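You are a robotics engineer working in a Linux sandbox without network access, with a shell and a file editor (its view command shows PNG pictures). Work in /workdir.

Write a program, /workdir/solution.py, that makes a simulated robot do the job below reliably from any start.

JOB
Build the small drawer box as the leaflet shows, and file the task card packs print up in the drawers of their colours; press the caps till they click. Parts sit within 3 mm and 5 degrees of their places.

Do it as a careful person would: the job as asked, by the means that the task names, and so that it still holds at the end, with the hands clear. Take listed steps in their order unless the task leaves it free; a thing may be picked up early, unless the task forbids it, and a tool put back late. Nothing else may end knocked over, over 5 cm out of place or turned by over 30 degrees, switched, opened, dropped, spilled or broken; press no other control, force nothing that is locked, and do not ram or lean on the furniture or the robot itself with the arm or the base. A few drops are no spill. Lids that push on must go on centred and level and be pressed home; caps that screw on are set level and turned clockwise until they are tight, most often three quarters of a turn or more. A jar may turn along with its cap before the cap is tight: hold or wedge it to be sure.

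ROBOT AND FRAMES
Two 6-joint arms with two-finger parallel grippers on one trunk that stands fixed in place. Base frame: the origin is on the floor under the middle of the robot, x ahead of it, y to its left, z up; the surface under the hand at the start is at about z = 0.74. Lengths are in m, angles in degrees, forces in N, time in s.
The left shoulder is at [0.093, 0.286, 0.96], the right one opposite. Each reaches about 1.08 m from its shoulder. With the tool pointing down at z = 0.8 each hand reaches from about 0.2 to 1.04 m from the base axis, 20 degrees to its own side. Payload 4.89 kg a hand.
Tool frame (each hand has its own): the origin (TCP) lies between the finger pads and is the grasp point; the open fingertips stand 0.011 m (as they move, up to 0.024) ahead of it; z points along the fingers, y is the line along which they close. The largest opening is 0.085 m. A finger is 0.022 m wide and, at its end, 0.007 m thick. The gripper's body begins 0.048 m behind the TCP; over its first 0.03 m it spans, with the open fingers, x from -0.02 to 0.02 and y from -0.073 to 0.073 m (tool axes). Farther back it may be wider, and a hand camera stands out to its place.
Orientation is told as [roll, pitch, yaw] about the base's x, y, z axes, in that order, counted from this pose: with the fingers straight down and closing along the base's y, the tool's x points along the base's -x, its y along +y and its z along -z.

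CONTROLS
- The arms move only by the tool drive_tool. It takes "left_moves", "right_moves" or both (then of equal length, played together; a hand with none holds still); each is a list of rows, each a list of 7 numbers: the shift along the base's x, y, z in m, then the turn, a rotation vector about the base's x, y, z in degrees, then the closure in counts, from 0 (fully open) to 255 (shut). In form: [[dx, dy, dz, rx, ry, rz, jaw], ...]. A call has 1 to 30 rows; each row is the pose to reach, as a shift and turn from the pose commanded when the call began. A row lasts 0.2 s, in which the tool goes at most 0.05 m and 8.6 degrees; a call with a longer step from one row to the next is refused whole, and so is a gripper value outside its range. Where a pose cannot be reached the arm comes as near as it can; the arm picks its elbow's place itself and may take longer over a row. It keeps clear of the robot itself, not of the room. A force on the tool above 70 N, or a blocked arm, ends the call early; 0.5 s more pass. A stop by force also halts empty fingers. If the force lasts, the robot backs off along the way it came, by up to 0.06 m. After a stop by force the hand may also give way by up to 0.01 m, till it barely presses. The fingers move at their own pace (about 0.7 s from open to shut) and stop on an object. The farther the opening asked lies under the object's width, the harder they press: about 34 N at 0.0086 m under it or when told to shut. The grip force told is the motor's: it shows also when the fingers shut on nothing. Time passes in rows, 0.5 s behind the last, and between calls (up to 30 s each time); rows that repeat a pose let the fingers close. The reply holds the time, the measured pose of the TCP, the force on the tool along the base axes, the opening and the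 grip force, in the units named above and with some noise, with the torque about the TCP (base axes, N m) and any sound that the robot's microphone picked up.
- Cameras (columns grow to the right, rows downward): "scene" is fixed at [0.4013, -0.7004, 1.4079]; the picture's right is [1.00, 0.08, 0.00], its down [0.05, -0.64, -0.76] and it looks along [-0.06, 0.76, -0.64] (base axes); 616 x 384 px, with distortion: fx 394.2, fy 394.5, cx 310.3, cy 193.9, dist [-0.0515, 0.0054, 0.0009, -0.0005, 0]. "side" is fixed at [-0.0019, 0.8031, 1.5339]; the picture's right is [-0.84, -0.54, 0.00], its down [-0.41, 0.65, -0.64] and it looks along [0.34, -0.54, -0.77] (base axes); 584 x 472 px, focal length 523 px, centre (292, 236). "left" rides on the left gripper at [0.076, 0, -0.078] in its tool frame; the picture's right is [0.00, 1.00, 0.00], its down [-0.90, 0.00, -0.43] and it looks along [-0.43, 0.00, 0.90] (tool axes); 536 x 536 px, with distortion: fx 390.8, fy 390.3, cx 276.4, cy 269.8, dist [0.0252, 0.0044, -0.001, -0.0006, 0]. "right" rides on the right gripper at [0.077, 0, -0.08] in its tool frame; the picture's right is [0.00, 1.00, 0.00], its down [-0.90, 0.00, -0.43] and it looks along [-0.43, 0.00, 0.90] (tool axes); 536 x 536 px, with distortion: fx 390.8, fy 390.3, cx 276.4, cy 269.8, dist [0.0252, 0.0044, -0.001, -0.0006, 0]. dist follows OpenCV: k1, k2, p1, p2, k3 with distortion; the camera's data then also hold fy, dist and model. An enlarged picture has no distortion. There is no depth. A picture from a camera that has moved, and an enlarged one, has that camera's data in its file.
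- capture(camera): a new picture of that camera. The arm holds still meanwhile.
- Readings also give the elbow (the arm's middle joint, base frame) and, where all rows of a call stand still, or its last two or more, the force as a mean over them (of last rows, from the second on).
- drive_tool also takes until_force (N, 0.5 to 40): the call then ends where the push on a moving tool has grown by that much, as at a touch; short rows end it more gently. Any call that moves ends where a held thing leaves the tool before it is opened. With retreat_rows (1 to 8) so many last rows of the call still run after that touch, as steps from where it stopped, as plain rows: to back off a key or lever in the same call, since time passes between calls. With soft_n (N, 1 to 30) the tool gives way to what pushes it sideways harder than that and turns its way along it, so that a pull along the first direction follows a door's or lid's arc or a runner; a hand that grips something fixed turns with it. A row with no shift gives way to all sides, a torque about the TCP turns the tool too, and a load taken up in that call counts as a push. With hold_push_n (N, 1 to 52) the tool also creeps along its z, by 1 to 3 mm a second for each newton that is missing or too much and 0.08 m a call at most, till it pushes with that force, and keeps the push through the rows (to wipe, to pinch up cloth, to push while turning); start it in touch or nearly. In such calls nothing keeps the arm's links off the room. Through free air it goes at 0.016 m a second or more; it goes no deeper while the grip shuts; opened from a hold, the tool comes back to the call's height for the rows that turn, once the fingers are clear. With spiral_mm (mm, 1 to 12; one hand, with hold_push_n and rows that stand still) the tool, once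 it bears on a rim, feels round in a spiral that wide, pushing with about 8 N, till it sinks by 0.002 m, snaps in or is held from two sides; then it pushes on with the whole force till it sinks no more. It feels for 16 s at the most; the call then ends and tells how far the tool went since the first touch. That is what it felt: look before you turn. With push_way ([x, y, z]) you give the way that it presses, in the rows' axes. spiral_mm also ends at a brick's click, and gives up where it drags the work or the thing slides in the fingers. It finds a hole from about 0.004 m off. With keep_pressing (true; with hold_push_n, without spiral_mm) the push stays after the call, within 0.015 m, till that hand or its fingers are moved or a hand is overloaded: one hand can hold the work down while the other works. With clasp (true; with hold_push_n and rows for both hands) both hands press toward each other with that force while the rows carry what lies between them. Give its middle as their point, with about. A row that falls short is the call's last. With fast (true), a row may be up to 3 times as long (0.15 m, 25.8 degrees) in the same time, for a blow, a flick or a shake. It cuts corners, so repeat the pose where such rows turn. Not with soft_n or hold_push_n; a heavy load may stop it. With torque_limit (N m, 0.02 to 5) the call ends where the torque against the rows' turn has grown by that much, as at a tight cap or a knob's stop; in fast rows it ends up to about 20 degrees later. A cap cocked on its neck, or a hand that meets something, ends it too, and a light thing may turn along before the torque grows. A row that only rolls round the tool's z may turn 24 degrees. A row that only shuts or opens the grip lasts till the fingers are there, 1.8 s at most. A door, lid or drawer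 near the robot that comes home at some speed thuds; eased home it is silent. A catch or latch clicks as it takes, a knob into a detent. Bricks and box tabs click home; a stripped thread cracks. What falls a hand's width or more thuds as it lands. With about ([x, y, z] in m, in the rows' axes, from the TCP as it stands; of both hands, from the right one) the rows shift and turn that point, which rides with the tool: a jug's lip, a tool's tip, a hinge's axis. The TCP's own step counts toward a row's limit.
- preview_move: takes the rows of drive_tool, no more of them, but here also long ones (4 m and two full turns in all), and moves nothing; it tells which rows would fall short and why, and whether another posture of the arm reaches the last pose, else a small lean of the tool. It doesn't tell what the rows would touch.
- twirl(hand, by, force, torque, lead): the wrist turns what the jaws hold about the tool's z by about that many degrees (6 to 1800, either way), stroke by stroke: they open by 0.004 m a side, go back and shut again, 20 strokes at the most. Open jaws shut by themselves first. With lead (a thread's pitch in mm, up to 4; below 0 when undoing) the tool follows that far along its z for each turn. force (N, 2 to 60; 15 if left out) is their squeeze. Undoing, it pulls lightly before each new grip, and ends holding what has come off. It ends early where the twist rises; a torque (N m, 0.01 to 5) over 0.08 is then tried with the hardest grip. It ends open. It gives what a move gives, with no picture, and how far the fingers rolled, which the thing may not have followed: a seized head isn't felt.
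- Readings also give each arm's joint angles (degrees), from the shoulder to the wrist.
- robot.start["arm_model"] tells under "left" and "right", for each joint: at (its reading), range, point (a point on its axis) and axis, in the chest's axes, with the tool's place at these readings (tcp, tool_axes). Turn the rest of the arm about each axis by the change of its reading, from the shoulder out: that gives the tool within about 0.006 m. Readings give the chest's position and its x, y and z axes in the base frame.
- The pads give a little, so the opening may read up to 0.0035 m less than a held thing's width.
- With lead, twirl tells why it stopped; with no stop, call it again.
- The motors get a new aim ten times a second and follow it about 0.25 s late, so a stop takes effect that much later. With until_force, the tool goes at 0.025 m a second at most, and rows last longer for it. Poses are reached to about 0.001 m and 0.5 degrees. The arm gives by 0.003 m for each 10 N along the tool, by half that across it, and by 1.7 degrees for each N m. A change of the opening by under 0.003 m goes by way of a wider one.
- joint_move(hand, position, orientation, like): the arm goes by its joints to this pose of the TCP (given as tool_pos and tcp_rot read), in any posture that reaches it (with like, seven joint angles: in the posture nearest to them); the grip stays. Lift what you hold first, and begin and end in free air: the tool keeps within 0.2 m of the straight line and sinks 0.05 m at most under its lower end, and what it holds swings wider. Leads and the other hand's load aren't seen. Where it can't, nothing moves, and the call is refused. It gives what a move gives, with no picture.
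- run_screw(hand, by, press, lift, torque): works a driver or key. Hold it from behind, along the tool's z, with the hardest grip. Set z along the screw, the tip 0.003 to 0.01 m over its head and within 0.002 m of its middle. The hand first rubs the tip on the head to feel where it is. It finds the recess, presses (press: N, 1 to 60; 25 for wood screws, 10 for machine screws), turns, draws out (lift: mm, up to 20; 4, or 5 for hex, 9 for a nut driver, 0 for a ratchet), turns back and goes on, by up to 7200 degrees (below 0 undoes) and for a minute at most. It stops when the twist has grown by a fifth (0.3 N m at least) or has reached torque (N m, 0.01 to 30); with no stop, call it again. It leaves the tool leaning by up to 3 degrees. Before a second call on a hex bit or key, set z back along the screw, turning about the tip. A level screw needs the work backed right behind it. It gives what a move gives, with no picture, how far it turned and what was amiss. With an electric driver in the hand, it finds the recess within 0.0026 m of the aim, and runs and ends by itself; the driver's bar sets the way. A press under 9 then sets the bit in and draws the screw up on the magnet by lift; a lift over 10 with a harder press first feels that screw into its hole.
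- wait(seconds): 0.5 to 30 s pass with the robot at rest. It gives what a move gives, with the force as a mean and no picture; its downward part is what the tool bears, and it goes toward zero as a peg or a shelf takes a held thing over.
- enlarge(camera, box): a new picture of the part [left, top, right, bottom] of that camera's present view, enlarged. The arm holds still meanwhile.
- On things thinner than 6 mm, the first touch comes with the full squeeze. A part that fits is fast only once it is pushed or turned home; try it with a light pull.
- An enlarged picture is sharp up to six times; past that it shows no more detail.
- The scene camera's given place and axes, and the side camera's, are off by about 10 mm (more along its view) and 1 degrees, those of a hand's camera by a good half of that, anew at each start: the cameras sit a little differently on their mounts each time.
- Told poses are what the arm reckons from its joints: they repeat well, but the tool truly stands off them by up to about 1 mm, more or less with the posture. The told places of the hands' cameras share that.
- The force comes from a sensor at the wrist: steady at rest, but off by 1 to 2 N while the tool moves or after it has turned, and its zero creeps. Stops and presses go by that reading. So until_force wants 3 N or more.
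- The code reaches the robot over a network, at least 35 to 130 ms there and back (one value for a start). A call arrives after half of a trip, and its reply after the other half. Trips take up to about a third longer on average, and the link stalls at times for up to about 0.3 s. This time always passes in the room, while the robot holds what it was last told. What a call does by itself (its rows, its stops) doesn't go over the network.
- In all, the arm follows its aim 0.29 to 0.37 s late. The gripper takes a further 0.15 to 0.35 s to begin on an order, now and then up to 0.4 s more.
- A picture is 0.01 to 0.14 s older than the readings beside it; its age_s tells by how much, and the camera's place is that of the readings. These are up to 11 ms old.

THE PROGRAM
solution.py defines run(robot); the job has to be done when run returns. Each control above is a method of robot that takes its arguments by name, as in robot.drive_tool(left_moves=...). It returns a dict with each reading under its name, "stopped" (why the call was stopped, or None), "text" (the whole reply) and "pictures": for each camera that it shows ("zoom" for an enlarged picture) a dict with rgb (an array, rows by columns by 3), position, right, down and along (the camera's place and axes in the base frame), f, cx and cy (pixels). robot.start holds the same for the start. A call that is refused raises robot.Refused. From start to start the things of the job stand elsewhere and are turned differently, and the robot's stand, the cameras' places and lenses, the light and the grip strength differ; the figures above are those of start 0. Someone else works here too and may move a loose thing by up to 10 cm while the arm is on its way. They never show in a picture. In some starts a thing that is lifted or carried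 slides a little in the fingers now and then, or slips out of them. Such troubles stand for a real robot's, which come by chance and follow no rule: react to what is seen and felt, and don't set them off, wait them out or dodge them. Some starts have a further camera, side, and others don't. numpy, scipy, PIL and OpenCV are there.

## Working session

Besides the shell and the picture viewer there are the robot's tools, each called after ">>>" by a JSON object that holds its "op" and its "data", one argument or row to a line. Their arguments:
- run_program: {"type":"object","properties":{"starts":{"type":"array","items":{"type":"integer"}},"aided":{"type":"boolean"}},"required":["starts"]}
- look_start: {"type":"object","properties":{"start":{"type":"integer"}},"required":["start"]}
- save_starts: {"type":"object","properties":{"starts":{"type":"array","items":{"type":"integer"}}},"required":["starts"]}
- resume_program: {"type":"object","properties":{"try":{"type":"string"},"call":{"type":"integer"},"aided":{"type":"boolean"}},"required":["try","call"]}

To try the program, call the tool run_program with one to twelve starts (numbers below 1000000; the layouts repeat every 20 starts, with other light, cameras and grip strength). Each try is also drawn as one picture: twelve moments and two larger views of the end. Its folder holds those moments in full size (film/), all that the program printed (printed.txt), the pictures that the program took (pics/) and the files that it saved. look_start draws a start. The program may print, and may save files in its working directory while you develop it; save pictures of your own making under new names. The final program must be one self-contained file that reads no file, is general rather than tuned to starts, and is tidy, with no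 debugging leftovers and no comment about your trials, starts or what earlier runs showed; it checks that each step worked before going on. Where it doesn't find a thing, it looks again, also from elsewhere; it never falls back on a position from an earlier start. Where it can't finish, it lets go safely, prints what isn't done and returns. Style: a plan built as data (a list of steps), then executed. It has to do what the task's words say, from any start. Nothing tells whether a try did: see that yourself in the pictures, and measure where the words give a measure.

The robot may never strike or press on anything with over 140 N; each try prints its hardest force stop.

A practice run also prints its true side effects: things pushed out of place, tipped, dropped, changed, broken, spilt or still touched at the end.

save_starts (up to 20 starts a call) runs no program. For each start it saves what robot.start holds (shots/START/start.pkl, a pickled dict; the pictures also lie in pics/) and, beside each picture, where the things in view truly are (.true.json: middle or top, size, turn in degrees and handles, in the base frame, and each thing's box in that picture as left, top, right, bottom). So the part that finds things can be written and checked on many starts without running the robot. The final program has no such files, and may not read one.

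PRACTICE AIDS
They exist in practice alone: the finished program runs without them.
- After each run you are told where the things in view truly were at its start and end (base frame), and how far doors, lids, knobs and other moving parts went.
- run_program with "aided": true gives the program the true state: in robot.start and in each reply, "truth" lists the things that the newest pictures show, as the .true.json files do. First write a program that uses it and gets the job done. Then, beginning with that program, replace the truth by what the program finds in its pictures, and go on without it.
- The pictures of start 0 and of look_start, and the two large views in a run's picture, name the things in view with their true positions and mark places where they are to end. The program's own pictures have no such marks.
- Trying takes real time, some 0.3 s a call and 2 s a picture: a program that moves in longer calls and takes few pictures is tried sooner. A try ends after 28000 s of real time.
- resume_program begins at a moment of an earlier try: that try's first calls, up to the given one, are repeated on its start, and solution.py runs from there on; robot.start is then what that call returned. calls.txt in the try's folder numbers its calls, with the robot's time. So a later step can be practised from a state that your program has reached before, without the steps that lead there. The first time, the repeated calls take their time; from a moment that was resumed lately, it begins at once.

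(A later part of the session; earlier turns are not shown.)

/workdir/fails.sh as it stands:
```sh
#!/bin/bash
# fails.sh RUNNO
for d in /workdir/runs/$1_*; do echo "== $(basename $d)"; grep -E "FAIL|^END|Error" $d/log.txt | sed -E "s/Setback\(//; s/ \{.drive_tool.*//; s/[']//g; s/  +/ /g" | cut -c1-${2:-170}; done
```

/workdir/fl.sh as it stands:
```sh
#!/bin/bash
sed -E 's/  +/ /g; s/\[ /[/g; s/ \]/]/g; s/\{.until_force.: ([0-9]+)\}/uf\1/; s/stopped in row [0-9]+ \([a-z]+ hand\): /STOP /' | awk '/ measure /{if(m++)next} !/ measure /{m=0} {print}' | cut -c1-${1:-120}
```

```bash
cd /workdir && ./fails.sh 046 150; cat devtail.py
```

```text
== 046_start500
 FAIL slide in the back panel : dropped by the harness) [fit_panel:1852, travel:1239, route:1229, _dr:2272]
 FAIL slide in the right side panel : dropped by the harness) [fit_panel:1852, travel:1239, route:1229, _dr:2272]
 FAIL slide in the left side panel : dropped by the harness) [fit_panel:1852, travel:1239, route:1229, _dr:2272]
 FAIL slide in the left side panel : the side panel does not lie where it was put) [fit_panel:1848, fetch:1696, lay_aside:1679, lay_down:1614, lose:14
 FAIL slide in the left side panel : the side panel does not lie where it was put) [fit_panel:1848, fetch:1696, lay_aside:1679, lay_down:1614, lose:14
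END t=1113 cpu=121 pics=89 {preview_move: (92, 88), drive_tool: (230, 661), capture: (47, 62), enlarge: (42, 50)}
== 046_start501
 FAIL slide in the right side panel : dropped by the harness) [fit_panel:1852, travel:1239, route:1229, _dr:2272]
 FAIL slide in the left side panel : dropped by the harness) [fit_panel:1852, travel:1239, route:1229, _dr:2272]
 FAIL slide in the left side panel : the side panel does not lie where it was put) [fit_panel:1848, fetch:1696, lay_aside:1679, lay_down:1614, lose:14
 FAIL slide in the left side panel : the side panel is out of reach) [fit_panel:1848, fetch:1696, lay_aside:1684, lose:1463]
 FAIL slide in the left side panel : something slipped out of the right hand) [fit_panel:1848, fetch:1696, lay_aside:1679, lay_down:1601, travel:1239,
 FAIL slide in the left side panel : the right hand fell short) [fit_panel:1848, fetch:1696, lay_aside:1679, lay_down:1612, rise:1248, move:183, _dr:2
 FAIL slide in the left side panel : the right hand finds no way) [fit_panel:1848, fetch:1691, _tk:2249, take:1449, approach:1421, travel:1240]
 FAIL slide in the left side panel : the right hand finds no way) [fit_panel:1848, fetch:1691, _tk:2249, take:1449, approach:1421, travel:1240]
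END t=953 cpu=92 pics=78 {preview_move: (102, 83), drive_tool: (194, 554), capture: (47, 67), enlarge: (31, 37)}
== 046_start502
 FAIL slide in the back panel : dropped by the harness) [fit_panel:1852, travel:1239, route:1229, _dr:2272]
 FAIL slide in the back panel : the back panel is out of reach) [fit_panel:1848, fetch:1696, lay_aside:1684, lose:1463]
 FAIL slide in the back panel : the back panel is out of reach) [fit_panel:1848, fetch:1696, lay_aside:1684, lose:1463]
 FAIL slide in the right side panel : the side panel is out of reach) [fit_panel:1848, fetch:1696, lay_aside:1684, lose:1463]
 FAIL slide in the right side panel : dropped by the harness) [fit_panel:1848, fetch:1696, lay_aside:1679, lay_down:1601, travel:1239, route:1229, _dr
 FAIL slide in the left side panel : the side panel is not where it was seen) [fit_panel:1848, fetch:1691, _tk:2249, take:1450, lose:1463]
 FAIL find what has moved : the side panel is not to be seen) [find_strays:1825, _find:2279, find_again:1362]
 FAIL find what has moved : the side panel is not to be seen) [find_strays:1825, _find:2279, find_again:1362]
 FAIL GIVEUP side panel
 FAIL slide in the back panel : the back panel is not where it was seen) [fit_panel:1848, fetch:1691, _tk:2249, take:1450, lose:1463]
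 FAIL slide in the back panel : the back panel is out of reach) [fit_panel:1848, fetch:1696, lay_aside:1684, lose:1463]
 FAIL slide in the back panel : the back panel is out of reach) [fit_panel:1848, fetch:1696, lay_aside:1684, lose:1463]
 FAIL slide in the back panel : the back panel is out of reach) [fit_panel:1848, fetch:1696, lay_aside:1684, lose:1463]
END t=1485 cpu=203 pics=130 {preview_move: (170, 170), drive_tool: (247, 800), capture: (87, 111), enlarge: (43, 49)}
== 046_start503
 FAIL slide in the right side panel : dropped by the harness) [fit_panel:1852, travel:1239, route:1229, _dr:2272]
 FAIL slide in the right side panel : the side panel does not lie where it was put) [fit_panel:1848, fetch:1696, lay_aside:1679, lay_down:1614, lose:1
 FAIL slide in the right side panel : the side panel does not lie where it was put) [fit_panel:1848, fetch:1696, lay_aside:1679, lay_down:1614, lose:1
 FAIL slide in the left side panel : dropped by the harness) [fit_panel:1852, travel:1239, route:1229, _dr:2272]
 FAIL slide in the left side panel : the side panel does not lie where it was put) [fit_panel:1848, fetch:1696, lay_aside:1679, lay_down:1614, lose:14
END t=908 cpu=89 pics=84 {preview_move: (87, 74), drive_tool: (203, 548), capture: (45, 62), enlarge: (39, 47)}
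== 046_start505
 FAIL slide in the right side panel : dropped by the harness) [fit_panel:1852, travel:1239, route:1229, _dr:2272]
 FAIL slide in the right side panel : the side panel does not lie where it was put) [fit_panel:1848, fetch:1696, lay_aside:1679, lay_down:1614, lose:1
 FAIL slide in the right side panel : the side panel is out of reach) [fit_panel:1848, fetch:1696, lay_aside:1684, lose:1463]
 FAIL slide in the left side panel : dropped by the harness) [fit_panel:1852, travel:1239, route:1229, _dr:2272]
 FAIL slide in the right side panel : the side panel is not where it was seen) [fit_panel:1848, fetch:1696, lay_aside:1676, _tk:2249, take:1450, lose:
 FAIL slide in the right side panel : the side panel does not lie where it was put) [fit_panel:1848, fetch:1696, lay_aside:1679, lay_down:1614, lose:1
END t=1128 cpu=102 pics=95 {preview_move: (97, 87), drive_tool: (233, 668), capture: (52, 74), enlarge: (43, 55)}
== 046_start511
 FAIL slide in the right side panel : dropped by the harness) [fit_panel:1852, travel:1239, route:1229, _dr:2272]
 FAIL slide in the right side panel : the side panel is not where it was seen) [fit_panel:1848, fetch:1696, lay_aside:1676, _tk:2249, take:1450, lose:
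 FAIL slide in the left side panel : dropped by the harness) [fit_panel:1852, travel:1239, route:1229, _dr:2272]
END t=874 cpu=77 pics=71 {preview_move: (71, 66), drive_tool: (179, 526), capture: (38, 53), enlarge: (33, 41)}
== 046_start513
 FAIL stand the frame with its front to the robot : the frame is not where it was seen) [stand_frame:1836, fetch:1691, _tk:2249, take:1450, lose:1463]
 FAIL slide in the right side panel : dropped by the harness) [fit_panel:1852, travel:1239, route:1229, _dr:2272]
 FAIL slide in the left side panel : dropped by the harness) [fit_panel:1852, travel:1239, route:1229, _dr:2272]
END t=862 cpu=80 pics=73 {preview_move: (74, 70), drive_tool: (171, 490), capture: (35, 52), enlarge: (38, 49)}
== 046_start514
 FAIL stand the frame with its front to the robot : something slipped out of the right hand) [stand_frame:1835, clear_lane:1704, lay_aside:1679, lay_d
 FAIL stand the frame with its front to the robot : the frame does not sit in the fingers as it should) [stand_frame:1836, lay_down:1602, check_load:1
 FAIL slide in the back panel : dropped by the harness) [fit_panel:1852, travel:1239, route:1229, _dr:2272]
 FAIL slide in the back panel : the back panel is out of reach) [fit_panel:1848, fetch:1696, lay_aside:1684, lose:1463]
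 FAIL slide in the back panel : the back panel is out of reach) [fit_panel:1848, fetch:1696, lay_aside:1684, lose:1463]
 FAIL slide in the right side panel : dropped by the harness) [fit_panel:1848, fetch:1696, lay_aside:1679, lay_down:1601, travel:1239, route:1229, _dr
 FAIL slide in the right side panel : the side panel is not where it was seen) [fit_panel:1848, fetch:1696, lay_aside:1676, _tk:2249, take:1450, lose:
 FAIL slide in the right side panel : the right hand was stopped in row 1 (right hand): the force on the tool passed its limit at 70 N (the readings a
 FAIL slide in the left side panel : dropped by the harness) [fit_panel:1852, travel:1239, route:1229, _dr:2272]
 FAIL find what has moved : the side panel is not to be seen) [find_strays:1825, _find:2279, find_again:1362]
 FAIL find what has moved : the side panel is not to be seen) [find_strays:1825, _find:2279, find_again:1362]
 FAIL GIVEUP side panel
 FAIL slide in the back panel : the back panel is not where it was seen) [fit_panel:1848, fetch:1691, _tk:2249, take:1450, lose:1463]
 FAIL slide in the right side panel : the side panel does not lie where it was put) [fit_panel:1848, fetch:1696, lay_aside:1679, lay_down:1614, lose:1
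 FAIL slide in the right side panel : the side panel does not lie where it was put) [fit_panel:1848, fetch:1696, lay_aside:1679, lay_down:1614, lose:1
 FAIL slide in the right side panel : the side panel does not lie where it was put) [fit_panel:1848, fetch:1696, lay_aside:1679, lay_down:1614, lose:1
 FAIL slide in the right side panel : the side panel is not where it was seen) [fit_panel:1848, fetch:1696, lay_aside:1676, _tk:2249, take:1450, lose:
END t=1590 cpu=186 pics=162 {preview_move: (184, 171), drive_tool: (330, 911), capture: (103, 131), enlarge: (59, 68)}
== 046_start516
 FAIL slide in the back panel : dropped by the harness) [fit_panel:1852, travel:1239, route:1229, _dr:2272]
 FAIL slide in the right side panel : dropped by the harness) [fit_panel:1852, travel:1239, route:1229, _dr:2272]
 FAIL slide in the right side panel : the side panel is not where it was seen) [fit_panel:1848, fetch:1696, lay_aside:1676, _tk:2249, take:1450, lose:
 FAIL slide in the right side panel : the side panel does not lie where it was put) [fit_panel:1848, fetch:1696, lay_aside:1679, lay_down:1614, lose:1
 FAIL slide in the left side panel : dropped by the harness) [fit_panel:1852, travel:1239, route:1229, _dr:2272]
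 FAIL slide in the left side panel : the side panel is out of reach) [fit_panel:1848, fetch:1696, lay_aside:1684, lose:1463]
 FAIL slide in the left side panel : the side panel is out of reach) [fit_panel:1848, fetch:1696, lay_aside:1684, lose:1463]
 FAIL slide in the right side panel : the side panel is not where it was seen) [fit_panel:1848, fetch:1696, lay_aside:1676, _tk:2249, take:1450, lose:
 FAIL slide in the right side panel : the side panel does not lie where it was put) [fit_panel:1848, fetch:1696, lay_aside:1679, lay_down:1614, lose:1
 FAIL slide in the right side panel : the side panel does not lie where it was put) [fit_panel:1848, fetch:1696, lay_aside:1679, lay_down:1614, lose:1
 FAIL slide in the right side panel : the side panel does not lie where it was put) [fit_panel:1848, fetch:1696, lay_aside:1679, lay_down:1614, lose:1
 FAIL slide in the left side panel : the side panel is out of reach) [fit_panel:1848, fetch:1696, lay_aside:1684, lose:1463]
 FAIL slide in the left side panel : the side panel does not lie where it was put) [fit_panel:1848, fetch:1696, lay_aside:1679, lay_down:1614, lose:14
 FAIL slide in the left side panel : the side panel is out of reach) [fit_panel:1848, fetch:1696, lay_aside:1684, lose:1463]
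 FAIL slide in the left side panel : something slipped out of the right hand) [fit_panel:1848, fetch:1696, lay_aside:1679, lay_down:1601, travel:1239,
END t=1542 cpu=168 pics=131 {preview_move: (154, 141), drive_tool: (307, 927), capture: (87, 121), enlarge: (44, 56)}
== 046_start519
 FAIL stand the frame with its front to the robot : the yellow pack is not where it was seen) [stand_frame:1835, clear_lane:1704, lay_aside:1676, _tk:
 FAIL slide in the right side panel : dropped by the harness) [fit_panel:1852, travel:1239, route:1229, _dr:2272]
 FAIL slide in the right side panel : the side panel is out of reach) [fit_panel:1848, fetch:1696, lay_aside:1684, lose:1463]
 FAIL slide in the right side panel : the side panel is out of reach) [fit_panel:1848, fetch:1696, lay_aside:1684, lose:1463]
 FAIL slide in the left side panel : dropped by the harness) [fit_panel:1852, travel:1239, route:1229, _dr:2272]
 FAIL slide in the left side panel : the side panel does not lie where it was put) [fit_panel:1848, fetch:1696, lay_aside:1679, lay_down:1614, lose:14
 FAIL slide in the right side panel : the side panel is out of reach) [fit_panel:1848, fetch:1696, lay_aside:1684, lose:1463]
 FAIL slide in the right side panel : the side panel is out of reach) [fit_panel:1848, fetch:1696, lay_aside:1684, lose:1463]
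 FAIL slide in the right side panel : the side panel is out of reach) [fit_panel:1848, fetch:1696, lay_aside:1684, lose:1463]
 FAIL slide in the right side panel : the side panel is out of reach) [fit_panel:1848, fetch:1696, lay_aside:1684, lose:1463]
END t=1080 cpu=117 pics=94 {preview_move: (116, 105), drive_tool: (220, 615), capture: (58, 81), enlarge: (36, 45)}


# ======== development only
import pickle, time, traceback, os, sys
np.set_printoptions(precision=1,suppress=True,linewidth=170)
def vec(T): return np.r_[T[:3,3],rotation_of(T)]
LOG=open('log.txt','w',buffering=1)
def log(*a): print(*a,file=LOG)
os.makedirs('v',exist_ok=True)
_T=Counter(); _N=Counter(); RESUME=None; LAX=False
_n=[0]; _truth=[None]; _calls=[0]
_vi=View.__init__
def _init(self,hand,picture):
    _vi(self,hand,picture); self.n=-1; self.truth=_truth[0]
    if 'position' in picture:
        self.n=_n[0]; _n[0]+=1
        pic={k:v for k,v in picture.items() if k!='rgb'}; pic['png']=cv2.imencode('.jpg',np.asarray(picture['rgb']),[1,98,cv2.IMWRITE_JPEG_SAMPLING_FACTOR,cv2.IMWRITE_JPEG_SAMPLING_FACTOR_444])[1]
        pickle.dump(dict(hand=hand.name,pose=hand.pose,gap=hand.gap,picture=pic,truth=_truth[0]),open(f'v/{self.n}.pkl','wb'))
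View.__init__=_init
_fit=fit; _k=[0]
KINDS={'frame':FRAME,'side':SIDE,'back':BACK,'drawer':DRAWER,'pack':PACK,'plate':PLATE,'cap':CAP}
def _name(shape): return next((n for n,k in KINDS.items() if k.shape is shape),None)
def fit(shape,guess,views,spread,others=(),**kw):
    r=_fit(shape,guess,views,spread,others,**kw); nm=_name(shape)
    if views and views[0].n>=0 and not (sys._getframe(1).f_code.co_name=='measure' and sys._getframe(2).f_locals.get('found') and r.support<.85):
        _k[0]+=1; r.k=_k[0]
        if _quiet[0]<2 or sys._getframe(2).f_locals.get('best') is None or sys._getframe(2).f_locals['best'].pose is guess: pickle.dump(dict(name=nm or vars(shape),guess=guess,views=[v.n for v in views],spread=spread,kw=kw,others=[(s.solids,p) for s,p in others],pose=r.pose),open(f'v/f{_k[0]}.pkl','wb'))
        pickle.dump({h.name:(h.mount,h.white) for h in _B[0].hands},open('v/hands.pkl','wb'))
        f=sys._getframe(1)
        while f.f_code.co_name in ('<genexpr>','settle','identify','confirm','<listcomp>'): f=f.f_back
        if not _quiet[0]: log(f'  fit{_k[0]} {f.f_code.co_name} {nm} v{[v.n for v in views]} s={r.support:.2f} n={sum(len(m[1]) for m in r.matches)} d={vec(inverse(guess)@r.pose)} at {r.pose[:3,3]}')
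    return r
_quiet=[0]; _id=identify
def identify(kind,guess,views,others):
    k=_k[0]; _quiet[0]=1
    try: r=_id(kind,guess,views,others)
    finally: _quiet[0]=0
    f=sys._getframe(1)
    while f.f_code.co_name in ('<genexpr>','confirm','<listcomp>'): f=f.f_back
    log(f'  fit{getattr(r,"k",0)} {f.f_code.co_name} id {kind.name} s={r.support:.2f} n={sum(len(m[1]) for m in r.matches)} d={vec(inverse(guess)@r.pose)} at {r.pose[:3,3]} tilt {tilt_of(r.pose):.0f}'); return r
_sw=sweep
def sweep(kind,guess,*a):
    k=_k[0]; _quiet[0]=2
    try: r=_sw(kind,guess,*a)
    finally: _quiet[0]=0
    log(f'  fit{getattr(r,"k",0)} sweep {kind.name} x{_k[0]-k} s={r.support:.2f} n={sum(len(m[1]) for m in r.matches)} d={vec(inverse(guess)@r.pose)} at {r.pose[:3,3]}'); return r
_ag=agreement
def agreement(*a):
    r=_ag(*a); log(f'    agree {r:.2f}'); return r
class Spy:
    def __init__(s,r):
        s.r=r; s.start=r.start; s.Refused=r.Refused
        if RESUME: s.start=dict(r.start,pictures={n:s.capture(camera=n)['pictures'][n] for n in ('left','right')})
    def __getattr__(s,n):
        def call(**kw):
            _calls[0]+=1
            t=time.time(); r=getattr(s.r,n)(**kw); _T[n]+=time.time()-t; _N[n]+=1; _truth[0]=r.get('truth',_truth[0])
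            if n=='drive_tool':
                h='left' if 'left_moves' in kw else 'right'; o={k:v for k,v in kw.items() if 'moves' not in k}
                f=sys._getframe(1)
                while f.f_code.co_name in ('drive','move','grip','_dr'): f=f.f_back
                extra={k:v for k,v in r.items() if 'sound' in k or 'hear' in k}
                log(f"    #{_calls[0]} {f.f_code.co_name} {h[0]} {np.array(r[h+'_tool_pos'])*1000} F{np.array(r[h+'_wrist_force'])} g{r[h+'_finger_gap']*1000:.1f}",o or '',(r['stopped'] or '')[:90],extra or '',[l for l in r['text'].split('\n') if any(w in l for w in ('click','thud','sound'))] or '')
            if n=='preview_move' and 'fall short' in r['text']: log('    PREVIEW',list(kw),len(list(kw.values())[0]),r['text'][:400].replace('\n',' | '))
            return r
        return call
def _save(b,text):
    if b.site is not None and not any(h.load for h in b.hands) and not os.path.exists(f'v/{text}.state'): pickle.dump(dict(parts=[(t.offset,b.parts.index(t.carrier) if t.carrier in b.parts else None,t.lost) for t in b.parts],hands=[(h.mount,h.white,h.jaw) for h in b.hands],leaflet=b.leaflet.pose,boards=[(t.name,t.kind.bounds,t.pose) for t in b.boards],racks=[(t.name,t.kind.bounds,t.pose) for t in b.racks],bound=[t.bound and (b.parts.index(t.bound[0]),t.bound[1]) for t in b.parts],site=b.site,area=b.area),open(f'v/{text}.state','wb'))
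def _load(b,run,text):
    d=pickle.load(open(f'/workdir/runs/{run}/v/{text}.state','rb'))
    for t,(o,c,l) in zip(b.parts,d['parts']): t.offset,t.carrier,t.lost=o,None if c is None else b.parts[c],l
    for h,x in zip(b.hands,d['hands']): h.mount,h.white,h.jaw=x
    b.leaflet=Thing(LEAFLET,offset=d['leaflet'],lost=False); b.boards=[fixture(*x) for x in d['boards']]; b.site,b.area=d['site'],d['area']; b.racks=[fixture(*x) for x in d['racks']]
    for t in b.caps: t.fast=bool(t.carrier)
    for t,x in zip(b.parts,d['bound']): t.bound=x and (b.parts[x[0]],x[1])
_B=[None]; _mp=make_plan; _run=run
def make_plan(bench):
    _B[0]=bench; plan=_mp(bench); t0=time.time()
    def wrapped(step):
        def action(*a):
            log(f'STEP {step.text} t={time.time()-t0:.0f} cpu={time.process_time():.0f} call={_calls[0]}')
            _save(bench,_calls[0])
            try:
                step.action(*a)
                if a[1:] and a[1].carrier: log('  SEAT',step.text,vec(a[1].offset))
            except Exception as e:
                log('  FAIL',step.text,':',repr(e),[f'{f.name}:{f.lineno}' for f in traceback.extract_tb(e.__traceback__)[1:]])
                if not (LAX and 'sit in its place' in str(e)): raise
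        return Step(step.text,action,step.done,step.arguments,step.patience)
    if RESUME:
        _load(bench,*RESUME)
    return [wrapped(s) for s in plan if not any(w in s.text for w in SKIP)]
def run(robot):
    t0=time.time()
    try: _run(Spy(robot))
    except Exception as e: print(repr(e)); log(traceback.format_exc())
    log(f'END t={time.time()-t0:.0f} cpu={time.process_time():.0f} pics={_n[0]}',{k:(_N[k],round(v)) for k,v in _T.items()})
_trace=Bench.trace
def _tr(self,thing,views):
    log(f'  TRACE {self.parts.index(thing)} v{[v.n for v in views]} {thing.name}'); r=_trace(self,thing,views)
    key={'top plate':'plate'}.get(thing.kind.name,thing.kind.name); c=apply(thing.pose,thing.kind.middle)
    X=sorted((x for v in views for x in v.truth or [] if key in x['name'] and (thing.colour or '') in x['name'] and (key!='drawer' or 'frame' not in x['name'])),key=lambda x:np.linalg.norm(np.array(x['centre'])*1000-c))
    log(f'  TRACED {thing.name} {r} at {c} tilt {tilt_of(thing.pose):.0f} truth',[(x['centre'],x['tilt']) for x in X[:1]]); return r
Bench.trace=_tr
_take=Bench.take
def _tk(self,thing,goals,holds):
    r=_take(self,thing,goals,holds)
    if r and (holds is thing.kind.all_grips or tilt_of(thing.pose)>10): log(f'  RESCUE {thing.name} tilt {tilt_of(thing.pose):.0f} -> {tilt_of(r[1]):.0f} tool {tilt_of(r[0].pose@DOWN):.0f} -> {tilt_of(holding(*r)@DOWN):.0f} gap {r[0].gap:.0f}')
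    return r
Bench.take=_tk
```

```bash
cd /workdir && for s in 500 503 505 511 513 516; do echo == $s; grep -E "RESCUE|TRACED|FAIL|lay_down|SEAT" runs/046_start$s/log.txt | grep -vE "frame|pack|drawer" | grep -E "RESCUE|TRACED|FAIL|SEAT|until_force.: 5" | ./fl.sh 150 | sed 's/\[fit_panel.*//' ; done | cut -c1-140 | head -150
```

```text
== 500
 #81 lay_down l [606.5 522.4 767.1] F[0.1 -0.1 0.3] g40.0 uf5 STOP the force on the tool changed by as much as was asked; the 
 #101 lay_down l [381.1 295.2 774.4] F[0. 0.1 0.2] g15.7 uf5 STOP the force on the tool changed by as much as was asked; the 
 #120 lay_down l [385.3 210.8 878.3] F[-1. 0.4 -3.6] g10.5 uf5 STOP the force on the tool changed by as much as was asked; the 
 FAIL slide in the back panel : Setback('dropped by the harness') ['fit_panel:1852', 'travel:1239', 'route:1229', '_dr:2272']
 TRACED back panel True at [427.7 -70. 801.3] tilt 30 truth [([0.427, -0.071, 0.802], 30)]
 RESCUE back panel tilt 30 -> 0 tool 30 -> 0 gap 4
 SEAT slide in the back panel [0. 47.5 12. -0. 0. -0.4]
 FAIL slide in the right side panel : Setback('dropped by the harness') ['fit_panel:1852', 'travel:1239', 'route:1229', '_dr:2272']
 TRACED side panel True at [471.1 -63.9 834.4] tilt 0 truth [([0.471, -0.064, 0.834], 0)]
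 SEAT slide in the right side panel [58.9 0.2 12. -0. 0. -0.5]
 FAIL slide in the left side panel : Setback('dropped by the harness') ['fit_panel:1852', 'travel:1239', 'route:1229', '_dr:2272']
 TRACED side panel True at [466.8 65.8 803.3] tilt 14 truth [([0.466, 0.065, 0.804], 15)]
 RESCUE side panel tilt 15 -> 0 tool 33 -> 30 gap 7
 #304 lay_down l [423.6 -70.3 881.1] F[0.2 -0.1 -0.1] g6.7 uf5 
 FAIL slide in the left side panel : Setback('the side panel does not lie where it was put') ['fit_panel:1848', 'fetch:1696', 'lay_aside:167
 TRACED side panel True at [360.3 -89.6 761.8] tilt 77 truth [([0.36, -0.089, 0.763], 77)]
 RESCUE side panel tilt 76 -> 0 tool 31 -> 45 gap 77
 #340 lay_down r [402.3 -34.3 837.6] F[0.1 0. 0.7] g77.2 uf5 STOP the force on the tool changed by as much as was asked; the 
 FAIL slide in the left side panel : Setback('the side panel does not lie where it was put') ['fit_panel:1848', 'fetch:1696', 'lay_aside:167
 TRACED side panel True at [342.7 -80.7 769.1] tilt 69 truth [([0.343, -0.08, 0.77], 69)]
 RESCUE side panel tilt 69 -> 0 tool 24 -> 45 gap 77
 #373 lay_down r [402.1 -34.2 871.9] F[-0.2 0. 0.3] g77.2 uf5 STOP the force on the tool changed by as much as was asked; the 
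 SEAT slide in the left side panel [-59.3 -0.4 12. -0. 0. -179.8]
== 503
 #81 lay_down l [566.3 254.3 876.1] F[1. 0. -1.8] g10.4 uf5 
 SEAT slide in the back panel [0.3 47.3 11.4 -0.4 -0.3 -0.1]
 FAIL slide in the right side panel : Setback('dropped by the harness') ['fit_panel:1852', 'travel:1239', 'route:1229', '_dr:2272']
 TRACED side panel True at [635.6 -121.2 769.2] tilt 86 truth [([0.636, -0.121, 0.769], 85)]
 RESCUE side panel tilt 84 -> 0 tool 43 -> 45 gap 77
 #176 lay_down r [742.6 -163.5 863.7] F[0. -0.3 2.9] g77.1 uf5 
 FAIL slide in the right side panel : Setback('the side panel does not lie where it was put') ['fit_panel:1848', 'fetch:1696', 'lay_aside:16
 TRACED side panel True at [815.9 -136.7 744.8] tilt 90 truth [([0.816, -0.137, 0.746], 90)]
 RESCUE side panel tilt 90 -> 180 tool 30 -> 60 gap 77
 #211 lay_down r [754.6 -193.9 795.9] F[-1.2 0. 3.5] g77.1 uf5 
 FAIL slide in the right side panel : Setback('the side panel does not lie where it was put') ['fit_panel:1848', 'fetch:1696', 'lay_aside:16
 TRACED side panel True at [728.1 -111.7 746.8] tilt 91 truth [([0.729, -0.113, 0.747], 90)]
 FAIL slide in the left side panel : Setback('dropped by the harness') ['fit_panel:1852', 'travel:1239', 'route:1229', '_dr:2272']
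 TRACED side panel True at [588.7 14.1 770.9] tilt 90 truth [([0.589, 0.013, 0.771], 90)]
 RESCUE side panel tilt 90 -> 0 tool 45 -> 45 gap 77
 #276 lay_down l [444.5 30.2 771.3] F[0.2 -0.7 3.4] g77.1 uf5 
 FAIL slide in the left side panel : Setback('the side panel does not lie where it was put') ['fit_panel:1848', 'fetch:1696', 'lay_aside:167
 TRACED side panel True at [444.7 15.5 810.5] tilt 0 truth [([0.445, 0.015, 0.81], 0)]
 SEAT slide in the left side panel [-59. -0.7 12. -0. -0. 180.]
 RESCUE side panel tilt 90 -> 180 tool 45 -> 45 gap 77
 #341 lay_down r [742.2 -174.2 863.1] F[0.5 -0.9 3.5] g77.1 uf5 
 SEAT slide in the right side panel [58.5 0.4 12. -0. 0. -0.1]
== 505
 #83 lay_down l [728.9 376.8 766.6] F[0.1 -0.1 3.] g40.0 uf5 
 #102 lay_down l [475.1 155.4 878.4] F[-0.1 -0.2 -2.5] g10.4 uf5 STOP the force on the tool changed by as much as was asked; the 
 SEAT slide in the back panel [-0. 47.7 12. -0. -0. -179.6]
 FAIL slide in the right side panel : Setback('dropped by the harness') ['fit_panel:1852', 'travel:1239', 'route:1229', '_dr:2272']
 TRACED side panel True at [595.6 -204. 759.4] tilt 79 truth [([0.596, -0.203, 0.761], 101)]
 RESCUE side panel tilt 79 -> 0 tool 22 -> 60 gap 77
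 #185 lay_down r [749.9 -328.9 814.7] F[0.1 -0.3 -1.7] g77.2 uf5 STOP the force on the tool changed by as much as was asked; the 
 FAIL slide in the right side panel : Setback('the side panel does not lie where it was put') ['fit_panel:1848', 'fetch:1696', 'lay_aside:16
 TRACED side panel True at [746.4 -247.5 744.3] tilt 90 truth [([0.747, -0.247, 0.746], 90)]
 FAIL slide in the right side panel : Setback('the side panel is out of reach') ['fit_panel:1848', 'fetch:1696', 'lay_aside:1684', 'lose:146
 TRACED side panel True at [754.3 -275.9 745.] tilt 90 truth [([0.755, -0.276, 0.746], 90)]
 FAIL slide in the left side panel : Setback('dropped by the harness') ['fit_panel:1852', 'travel:1239', 'route:1229', '_dr:2272']
 TRACED side panel True at [517.3 134.8 816.6] tilt 8 truth [([0.517, 0.135, 0.817], 8)]
 RESCUE side panel tilt 8 -> 0 tool 8 -> 0 gap 7
 #288 lay_down l [663.3 459.8 867.] F[0.5 -0.1 -0.7] g6.8 uf5 
 SEAT slide in the left side panel [-58.3 -0.3 12. 0. -0. 179.4]
 FAIL slide in the right side panel : Setback('the side panel is not where it was seen') ['fit_panel:1848', 'fetch:1696', 'lay_aside:1676', 
 TRACED side panel True at [754.3 -276. 745.2] tilt 90 truth [([0.755, -0.276, 0.746], 90)]
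 RESCUE side panel tilt 91 -> 180 tool 44 -> 45 gap 77
 #359 lay_down r [747.6 -304.6 830.7] F[-0.6 -0.8 2.6] g77.2 uf5 
 FAIL slide in the right side panel : Setback('the side panel does not lie where it was put') ['fit_panel:1848', 'fetch:1696', 'lay_aside:16
 TRACED side panel True at [829. -300.6 744.9] tilt 90 truth [([0.829, -0.3, 0.746], 90)]
 RESCUE side panel tilt 90 -> 180 tool 30 -> 60 gap 77
 #393 lay_down r [759.8 -338.7 860.8] F[0.1 0.2 3.3] g77.2 uf5 
 SEAT slide in the right side panel [58.8 -0.1 12. -0. -0. 0.2]
== 511
 #71 lay_down l [699.3 388.6 770.8] F[0.3 0. 0.5] g2.8 uf5 STOP the force on the tool changed by as much as was asked; the 
 #90 lay_down l [413.3 83.2 876.8] F[1.1 -0.8 -1.9] g10.5 uf5 
 SEAT slide in the back panel [-0. 47.5 12. -0. 0. -179.8]
 FAIL slide in the right side panel : Setback('dropped by the harness') ['fit_panel:1852', 'travel:1239', 'route:1229', '_dr:2272']
 TRACED side panel True at [434.5 -270.1 769.1] tilt 92 truth [([0.435, -0.27, 0.769], 88)]
 FAIL slide in the right side panel : Setback('the side panel is not where it was seen') ['fit_panel:1848', 'fetch:1696', 'lay_aside:1676', 
 TRACED side panel True at [434.7 -270.2 769.1] tilt 92 truth [([0.435, -0.27, 0.769], 88)]
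 RESCUE side panel tilt 93 -> 180 tool 44 -> 45 gap 77
 #191 lay_down r [703.2 -320.3 798.4] F[-1. 0.2 3.3] g77.3 uf5 
 SEAT slide in the right side panel [58.4 -0.5 12. 0. 0. 0.5]
 FAIL slide in the left side panel : Setback('dropped by the harness') ['fit_panel:1852', 'travel:1239', 'route:1229', '_dr:2272']
 TRACED side panel True at [454.9 99.6 802.6] tilt 10 truth [([0.455, 0.1, 0.803], 10)]
 RESCUE side panel tilt 10 -> 0 tool 10 -> 0 gap 7
 #284 lay_down l [488.6 221.5 874.7] F[-1.3 1.3 -0.6] g6.6 uf5 
 SEAT slide in the left side panel [-59. -0.6 12. 0. 0. -180.]
== 513
 #81 lay_down l [490.7 482.7 772.3] F[-0.1 0.1 -0.6] g40.0 uf5 
 #122 lay_down l [531.2 204.3 877.1] F[0.1 0. -3.8] g10.3 uf5 
 SEAT slide in the back panel [0. 47.7 12. -0. 0. -0.2]
 FAIL slide in the right side panel : Setback('dropped by the harness') ['fit_panel:1852', 'travel:1239', 'route:1229', '_dr:2272']
 TRACED side panel True at [480.8 -114.3 770.4] tilt 86 truth [([0.48, -0.115, 0.77], 94)]
 RESCUE side panel tilt 86 -> 180 tool 52 -> 45 gap 77
 #206 lay_down r [398.1 -71.8 804.3] F[-1. -0.5 0.8] g77.3 uf5 STOP the force on the tool changed by as much as was asked; the 
 SEAT slide in the right side panel [58.9 0.6 12. -0. 0. -0.]
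 FAIL slide in the left side panel : Setback('dropped by the harness') ['fit_panel:1852', 'travel:1239', 'route:1229', '_dr:2272']
 TRACED side panel True at [490.3 271.2 778.7] tilt 61 truth [([0.491, 0.271, 0.777], 60)]
 RESCUE side panel tilt 60 -> 0 tool 60 -> 0 gap 7
 SEAT slide in the left side panel [-58.8 -1. 12. 0. -0. 179.9]
== 516
 #71 lay_down l [576.8 158.1 876.5] F[0.6 -0.2 -1.5] g10.5 uf5 
 FAIL slide in the back panel : Setback('dropped by the harness') ['fit_panel:1852', 'travel:1239', 'route:1229', '_dr:2272']
 TRACED back panel True at [570.3 2.7 805.9] tilt 14 truth [([0.571, 0.003, 0.806], 15)]
 RESCUE back panel tilt 15 -> 0 tool 18 -> 15 gap 4
 SEAT slide in the back panel [-0. 48.2 12. 0. -0. -179.6]
 FAIL slide in the right side panel : Setback('dropped by the harness') ['fit_panel:1852', 'travel:1239', 'route:1229', '_dr:2272']
 TRACED side panel True at [464.1 25. 777.] tilt 90 truth [([0.465, 0.025, 0.777], 90)]
 FAIL slide in the right side panel : Setback('the side panel is not where it was seen') ['fit_panel:1848', 'fetch:1696', 'lay_aside:1676', 
 TRACED side panel True at [465.4 24.7 776.4] tilt 90 truth [([0.465, 0.025, 0.777], 90)]
 RESCUE side panel tilt 90 -> 180 tool 64 -> 30 gap 7
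 #209 lay_down l [380.7 -64.9 881.5] F[0.3 0.3 2.5] g6.9 uf5 
 FAIL slide in the right side panel : Setback('the side panel does not lie where it was put') ['fit_panel:1848', 'fetch:1696', 'lay_aside:16
 TRACED side panel True at [448.7 -20.9 752.6] tilt 90 truth [([0.449, -0.021, 0.752], 89)]
 FAIL slide in the left side panel : Setback('dropped by the harness') ['fit_panel:1852', 'travel:1239', 'route:1229', '_dr:2272']
 TRACED side panel True at [575.3 -14.7 749.8] tilt 90 truth [([0.576, -0.015, 0.75], 90)]
 FAIL slide in the left side panel : Setback('the side panel is out of reach') ['fit_panel:1848', 'fetch:1696', 'lay_aside:1684', 'lose:1463
 TRACED side panel True at [575.3 -14.9 749.7] tilt 90 truth [([0.576, -0.015, 0.75], 90)]
 #305 lay_down l [492.9 158.7 878.] F[-0.4 0.2 -3.7] g10.5 uf5 
 FAIL slide in the left side panel : Setback('the side panel is out of reach') ['fit_panel:1848', 'fetch:1696', 'lay_aside:1684', 'lose:1463
 TRACED side panel True at [554.9 -15.9 750.7] tilt 90 truth [([0.556, -0.017, 0.75], 90)]
 FAIL slide in the right side panel : Setback('the side panel is not where it was seen') ['fit_panel:1848', 'fetch:1696', 'lay_aside:1676', 
 TRACED side panel True at [424.8 -36.7 748.8] tilt 95 truth [([0.425, -0.037, 0.749], 95)]
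 RESCUE side panel tilt 96 -> 180 tool 39 -> 45 gap 77
 #364 lay_down r [407.7 -103. 871.1] F[1. -0.2 1.8] g77.1 uf5 STOP the force on the tool changed by as much as was asked; the 
 FAIL slide in the right side panel : Setback('the side panel does not lie where it was put') ['fit_panel:1848', 'fetch:1696', 'lay_aside:16
 TRACED side panel True at [460.3 -37.3 757.5] tilt 81 truth [([0.461, -0.037, 0.758], 98)]
 RESCUE side panel tilt 83 -> 180 tool 52 -> 45 gap 77
 #400 lay_down l [417.2 -79.3 805.3] F[-0.3 0.5 3.4] g77.1 uf5 
 FAIL slide in the right side panel : Setback('the side panel does not lie where it was put') ['fit_panel:1848', 'fetch:1696', 'lay_aside:16
 TRACED side panel True at [488.1 -110.7 771.3] tilt 72 truth [([0.489, -0.111, 0.772], 72)]
 RESCUE side panel tilt 71 -> 0 tool 42 -> 30 gap 77
 #436 lay_down r [420.5 -88.8 873.6] F[-0.9 -0.5 -1.6] g77.1 uf5 STOP the force on the tool changed by as much as was asked; the 
 FAIL slide in the right side panel : Setback('the side panel does not lie where it was put') ['fit_panel:1848', 'fetch:1696', 'lay_aside:16
 TRACED side panel True at [477.8 -39.7 763.] tilt 77 truth [([0.479, -0.04, 0.762], 79)]
 FAIL slide in the left side panel : Setback('the side panel is out of reach') ['fit_panel:1848', 'fetch:1696', 'lay_aside:1684', 'lose:1463
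 TRACED side panel True at [556.2 -16.1 750.1] tilt 92 truth [([0.556, -0.016, 0.75], 90)]
 RESCUE side panel tilt 91 -> 180 tool 30 -> 60 gap 77
 #502 lay_down r [699. -288.3 829.2] F[-1. -0.9 3.1] g77.1 uf5 
 FAIL slide in the left side panel : Setback('the side panel does not lie where it was put') ['fit_panel:1848', 'fetch:1696', 'lay_aside:167
 TRACED side panel True at [625.5 -393.8 752.2] tilt 90 truth [([0.626, -0.394, 0.753], 90)]
 FAIL slide in the left side panel : Setback('the side panel is out of reach') ['fit_panel:1848', 'fetch:1696', 'lay_aside:1684', 'lose:1463
 TRACED side panel True at [666.5 -363.3 746.1] tilt 90 truth [([0.667, -0.364, 0.746], 90)]
 RESCUE side panel tilt 90 -> 90 tool 0 -> 0 gap 77
 #556 lay_down r [715.2 -283.2 755.] F[0.5 0.5 0.2] g77.1 uf5 STOP the force on the tool changed by as much as was asked; the 
 RESCUE side panel tilt 90 -> 0 tool 30 -> 60 gap 77
 FAIL slide in the left side panel : Setback('something slipped out of the right hand') ['fit_panel:1848', 'fetch:1696', 'lay_aside:1679', '
 TRACED side panel True at [735.4 -364. 746.1] tilt 90 truth [([0.736, -0.365, 0.746], 90)]
```

```bash
cd /workdir && grep -n "rests" src/*.py | cut -c1-170; grep -n -B22 -A8 "FAIL.*fell short" runs/046_start501/log.txt | ./fl.sh 260 | grep -v measure | tail -32; echo; grep -B14 -A6 "FAIL.*70 N" runs/046_start514/log.txt | ./fl.sh 200
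```

```text
src/c_parts.py:45:    handles (solid, axis) that the fingers can span, and rests the turns after which it can lie, the better ones first.
src/c_parts.py:55:    rests: tuple = (FLIPS[:1],)
src/c_parts.py:220:SIDE.rests, BACK.rests = (FLIPS[:2], ON_SIDE), (FLIPS[:2], ON_SIDE[:2])
src/c_parts.py:221:CAP.rests, DRAWER.rests, PACK.rests = ((FLIPS[:1], sides, FLIPS[1:2]) for sides in (
src/d_find.py:92:    for rest in map(kind.resting, itertools.chain(*kind.rests)):
src/f_job.py:120:    thing.put(min(thing.kind.turned(goal, thing.kind.rests[0]), key=tilt_of))
src/f_job.py:186:    rests = [[place @ kind.resting(spin) for place in places for spin in spins] for spins in kind.rests]
src/f_job.py:187:    for goals, usual in ((filter(handy, rests[0]), True), *((goals, False) for goals in rests)):
432- #339 approach r [386.2 -210.4 830.] F[-0.4 0. -0.3] g85.1 
433- #340 approach r [387.6 -210.9 793.] F[-0.3 -0.2 0.7] g85.1 
434- #341 approach r [386.5 -210.3 764.6] F[-0.1 0. -0.7] g85.1 uf8 
435- fit384 stays side v[76] s=0.89 n=371 d=[0.5 -0.3 -0. -0. -0.2 0.1] at [394.5 -208.1 747.6]
436- #343 take r [386.6 -210.2 764.8] F[0.2 0.3 -0.9] g77.1 
437- RESCUE side panel tilt 90 -> 180 tool 30 -> 60 gap 77
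438- #344 lift r [386.5 -210.3 795.1] F[0.3 0. -1.7] g77.1 
439- #346 route r [388.1 -226.9 875.5] F[0.3 0. -1.7] g77.1 
440- #347 route r [370.2 -215.2 901.5] F[1.7 -1.4 -0.5] g77.1 
441- #348 route r [370.5 -216.2 906.3] F[1.9 -0.5 -0.9] g77.1 
449- #350 lay_down r [368.7 -215.1 897.9] F[2.5 -0.9 -1.3] g77.1 
450- #351 lay_down r [369. -215.4 866.8] F[-0.6 -0.1 0.9] g77.1 uf5 STOP the force on the tool changed by as much as was asked; the 
451- #352 release r [369. -215.4 866.8] F[-0.6 0.2 0.5] g85.1 
452- #353 lay_down r [347.8 -202.9 866.9] F[0. -0.1 0.2] g85.1 uf8 
453- #354 rise r [347.5 -203. 897.5] F[0. 0. -0.1] g85.1 
454: FAIL slide in the left side panel : Setback('the right hand fell short') ['fit_panel:1848', 'fetch:1696', 'lay_aside:1679', 'lay_down:1612', 'rise:1248', 'move:183', '_dr:2273', 'drive:174']
455-STEP slide in the left side panel t=941 cpu=91 call=354
456- PREVIEW ['right_moves'] 24 right hand would fall short: row 2, 3 (row 2: the arm would meet the robot's body; short by 0.04 m and 0.0 degrees; another posture of the arm reaches the last pose)
457- PREVIEW ['right_moves'] 17 right hand would fall short: row 1, 2, 3 (row 1: the arm would meet the robot's body; short by 0.036 m and 0.0 degrees; another posture of the arm reaches the last pose)
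458- FAIL slide in the left side panel : Setback('the right hand finds no way') ['fit_panel:1848', 'fetch:1691', '_tk:2249', 'take:1449', 'approach:1421', 'travel:1240']
459-STEP slide in the left side panel t=942 cpu=91 call=357
460- PREVIEW ['right_moves'] 24 right hand would fall short: row 2, 3, 4, 5 (row 2: the arm would meet the robot's body; short by 0.04 m and 0.0 degrees; another posture of the arm reaches the last pose)
461- PREVIEW ['right_moves'] 21 right hand would fall short: row 2, 3 (row 2: the arm would meet the robot's body; short by 0.071 m and 0.0 degrees; another posture of the arm reaches the last pose)
462- FAIL slide in the left side panel : Setback('the right hand finds no way') ['fit_panel:1848', 'fetch:1691', '_tk:2249', 'take:1449', 'approach:1421', 'travel:1240']

 #285 route r [684. -480.5 1039.6] F[0.3 -0.1 -0.3] g85.2 
 #288 route r [592.7 -323.5 1067.9] F[-0.4 0.5 0.3] g85.2 
 #291 route r [481.9 -434.7 1040.5] F[-0.2 -0.9 0.5] g85.2 
 #294 route r [628.3 -329.1 1067.2] F[-0.5 0.2 0.] g85.2 
 TRACE 3 v[64, 65, 66, 67] side panel
 fit418 refine id side panel s=0.86 n=933 d=[-4.9 3.5 0.1 1.1 0.7 8.] at [609.6 -357.3 761.9] tilt 90
 TRACED side panel True at [639. -414.6 757.3] tilt 90 truth [([0.639, -0.414, 0.757], 90)]
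STEP slide in the right side panel t=795 cpu=105 call=295
 #298 route r [656. -426.5 1067.3] F[0.7 1.1 -0.5] g85.2 
 #299 route r [666.8 -467.7 835.1] F[1.3 -0.2 -0.2] g85.2 
 fit420 close_look side v[68] s=0.75 n=182 d=[-0.6 0.5 -0. 0.1 0.3 0.8] at [609.1 -357.4 761.3]
 agree 1.00
 #301 approach r [666.8 -467.7 835.1] F[1.5 -0.2 -0.4] g85.2 
 #302 approach r [667.2 -468.2 816.9] F[1.8 -0.5 -0.1] g85.2 STOP the force on the tool passed its limit at 70 N (the reading 
 FAIL slide in the right side panel : Setback('the right hand was STOP the force on the tool passed its limit at 70 N (the readings are from after the stop); the commanded pose is now the measured one
STEP slide in the left side panel t=812 cpu=107 call=302
 #305 route r [532.2 -151.9 937.3] F[0.4 0.7 -0.5] g85.2 
 fit421 close_look side v[69] s=0.82 n=279 d=[-3. 2. -0.2 1.7 -0.2 -0.2] at [530.6 -154.4 745.7]
 #307 approach r [532.1 -152.1 937.5] F[0. 1.1 -0.2] g25.9 
 #308 approach r [534.1 -156.3 910.5] F[0.5 1.2 -0.2] g25.9 
 #309 approach r [534.5 -155.9 873.1] F[0. -0.2 0.4] g25.9 uf8 
```

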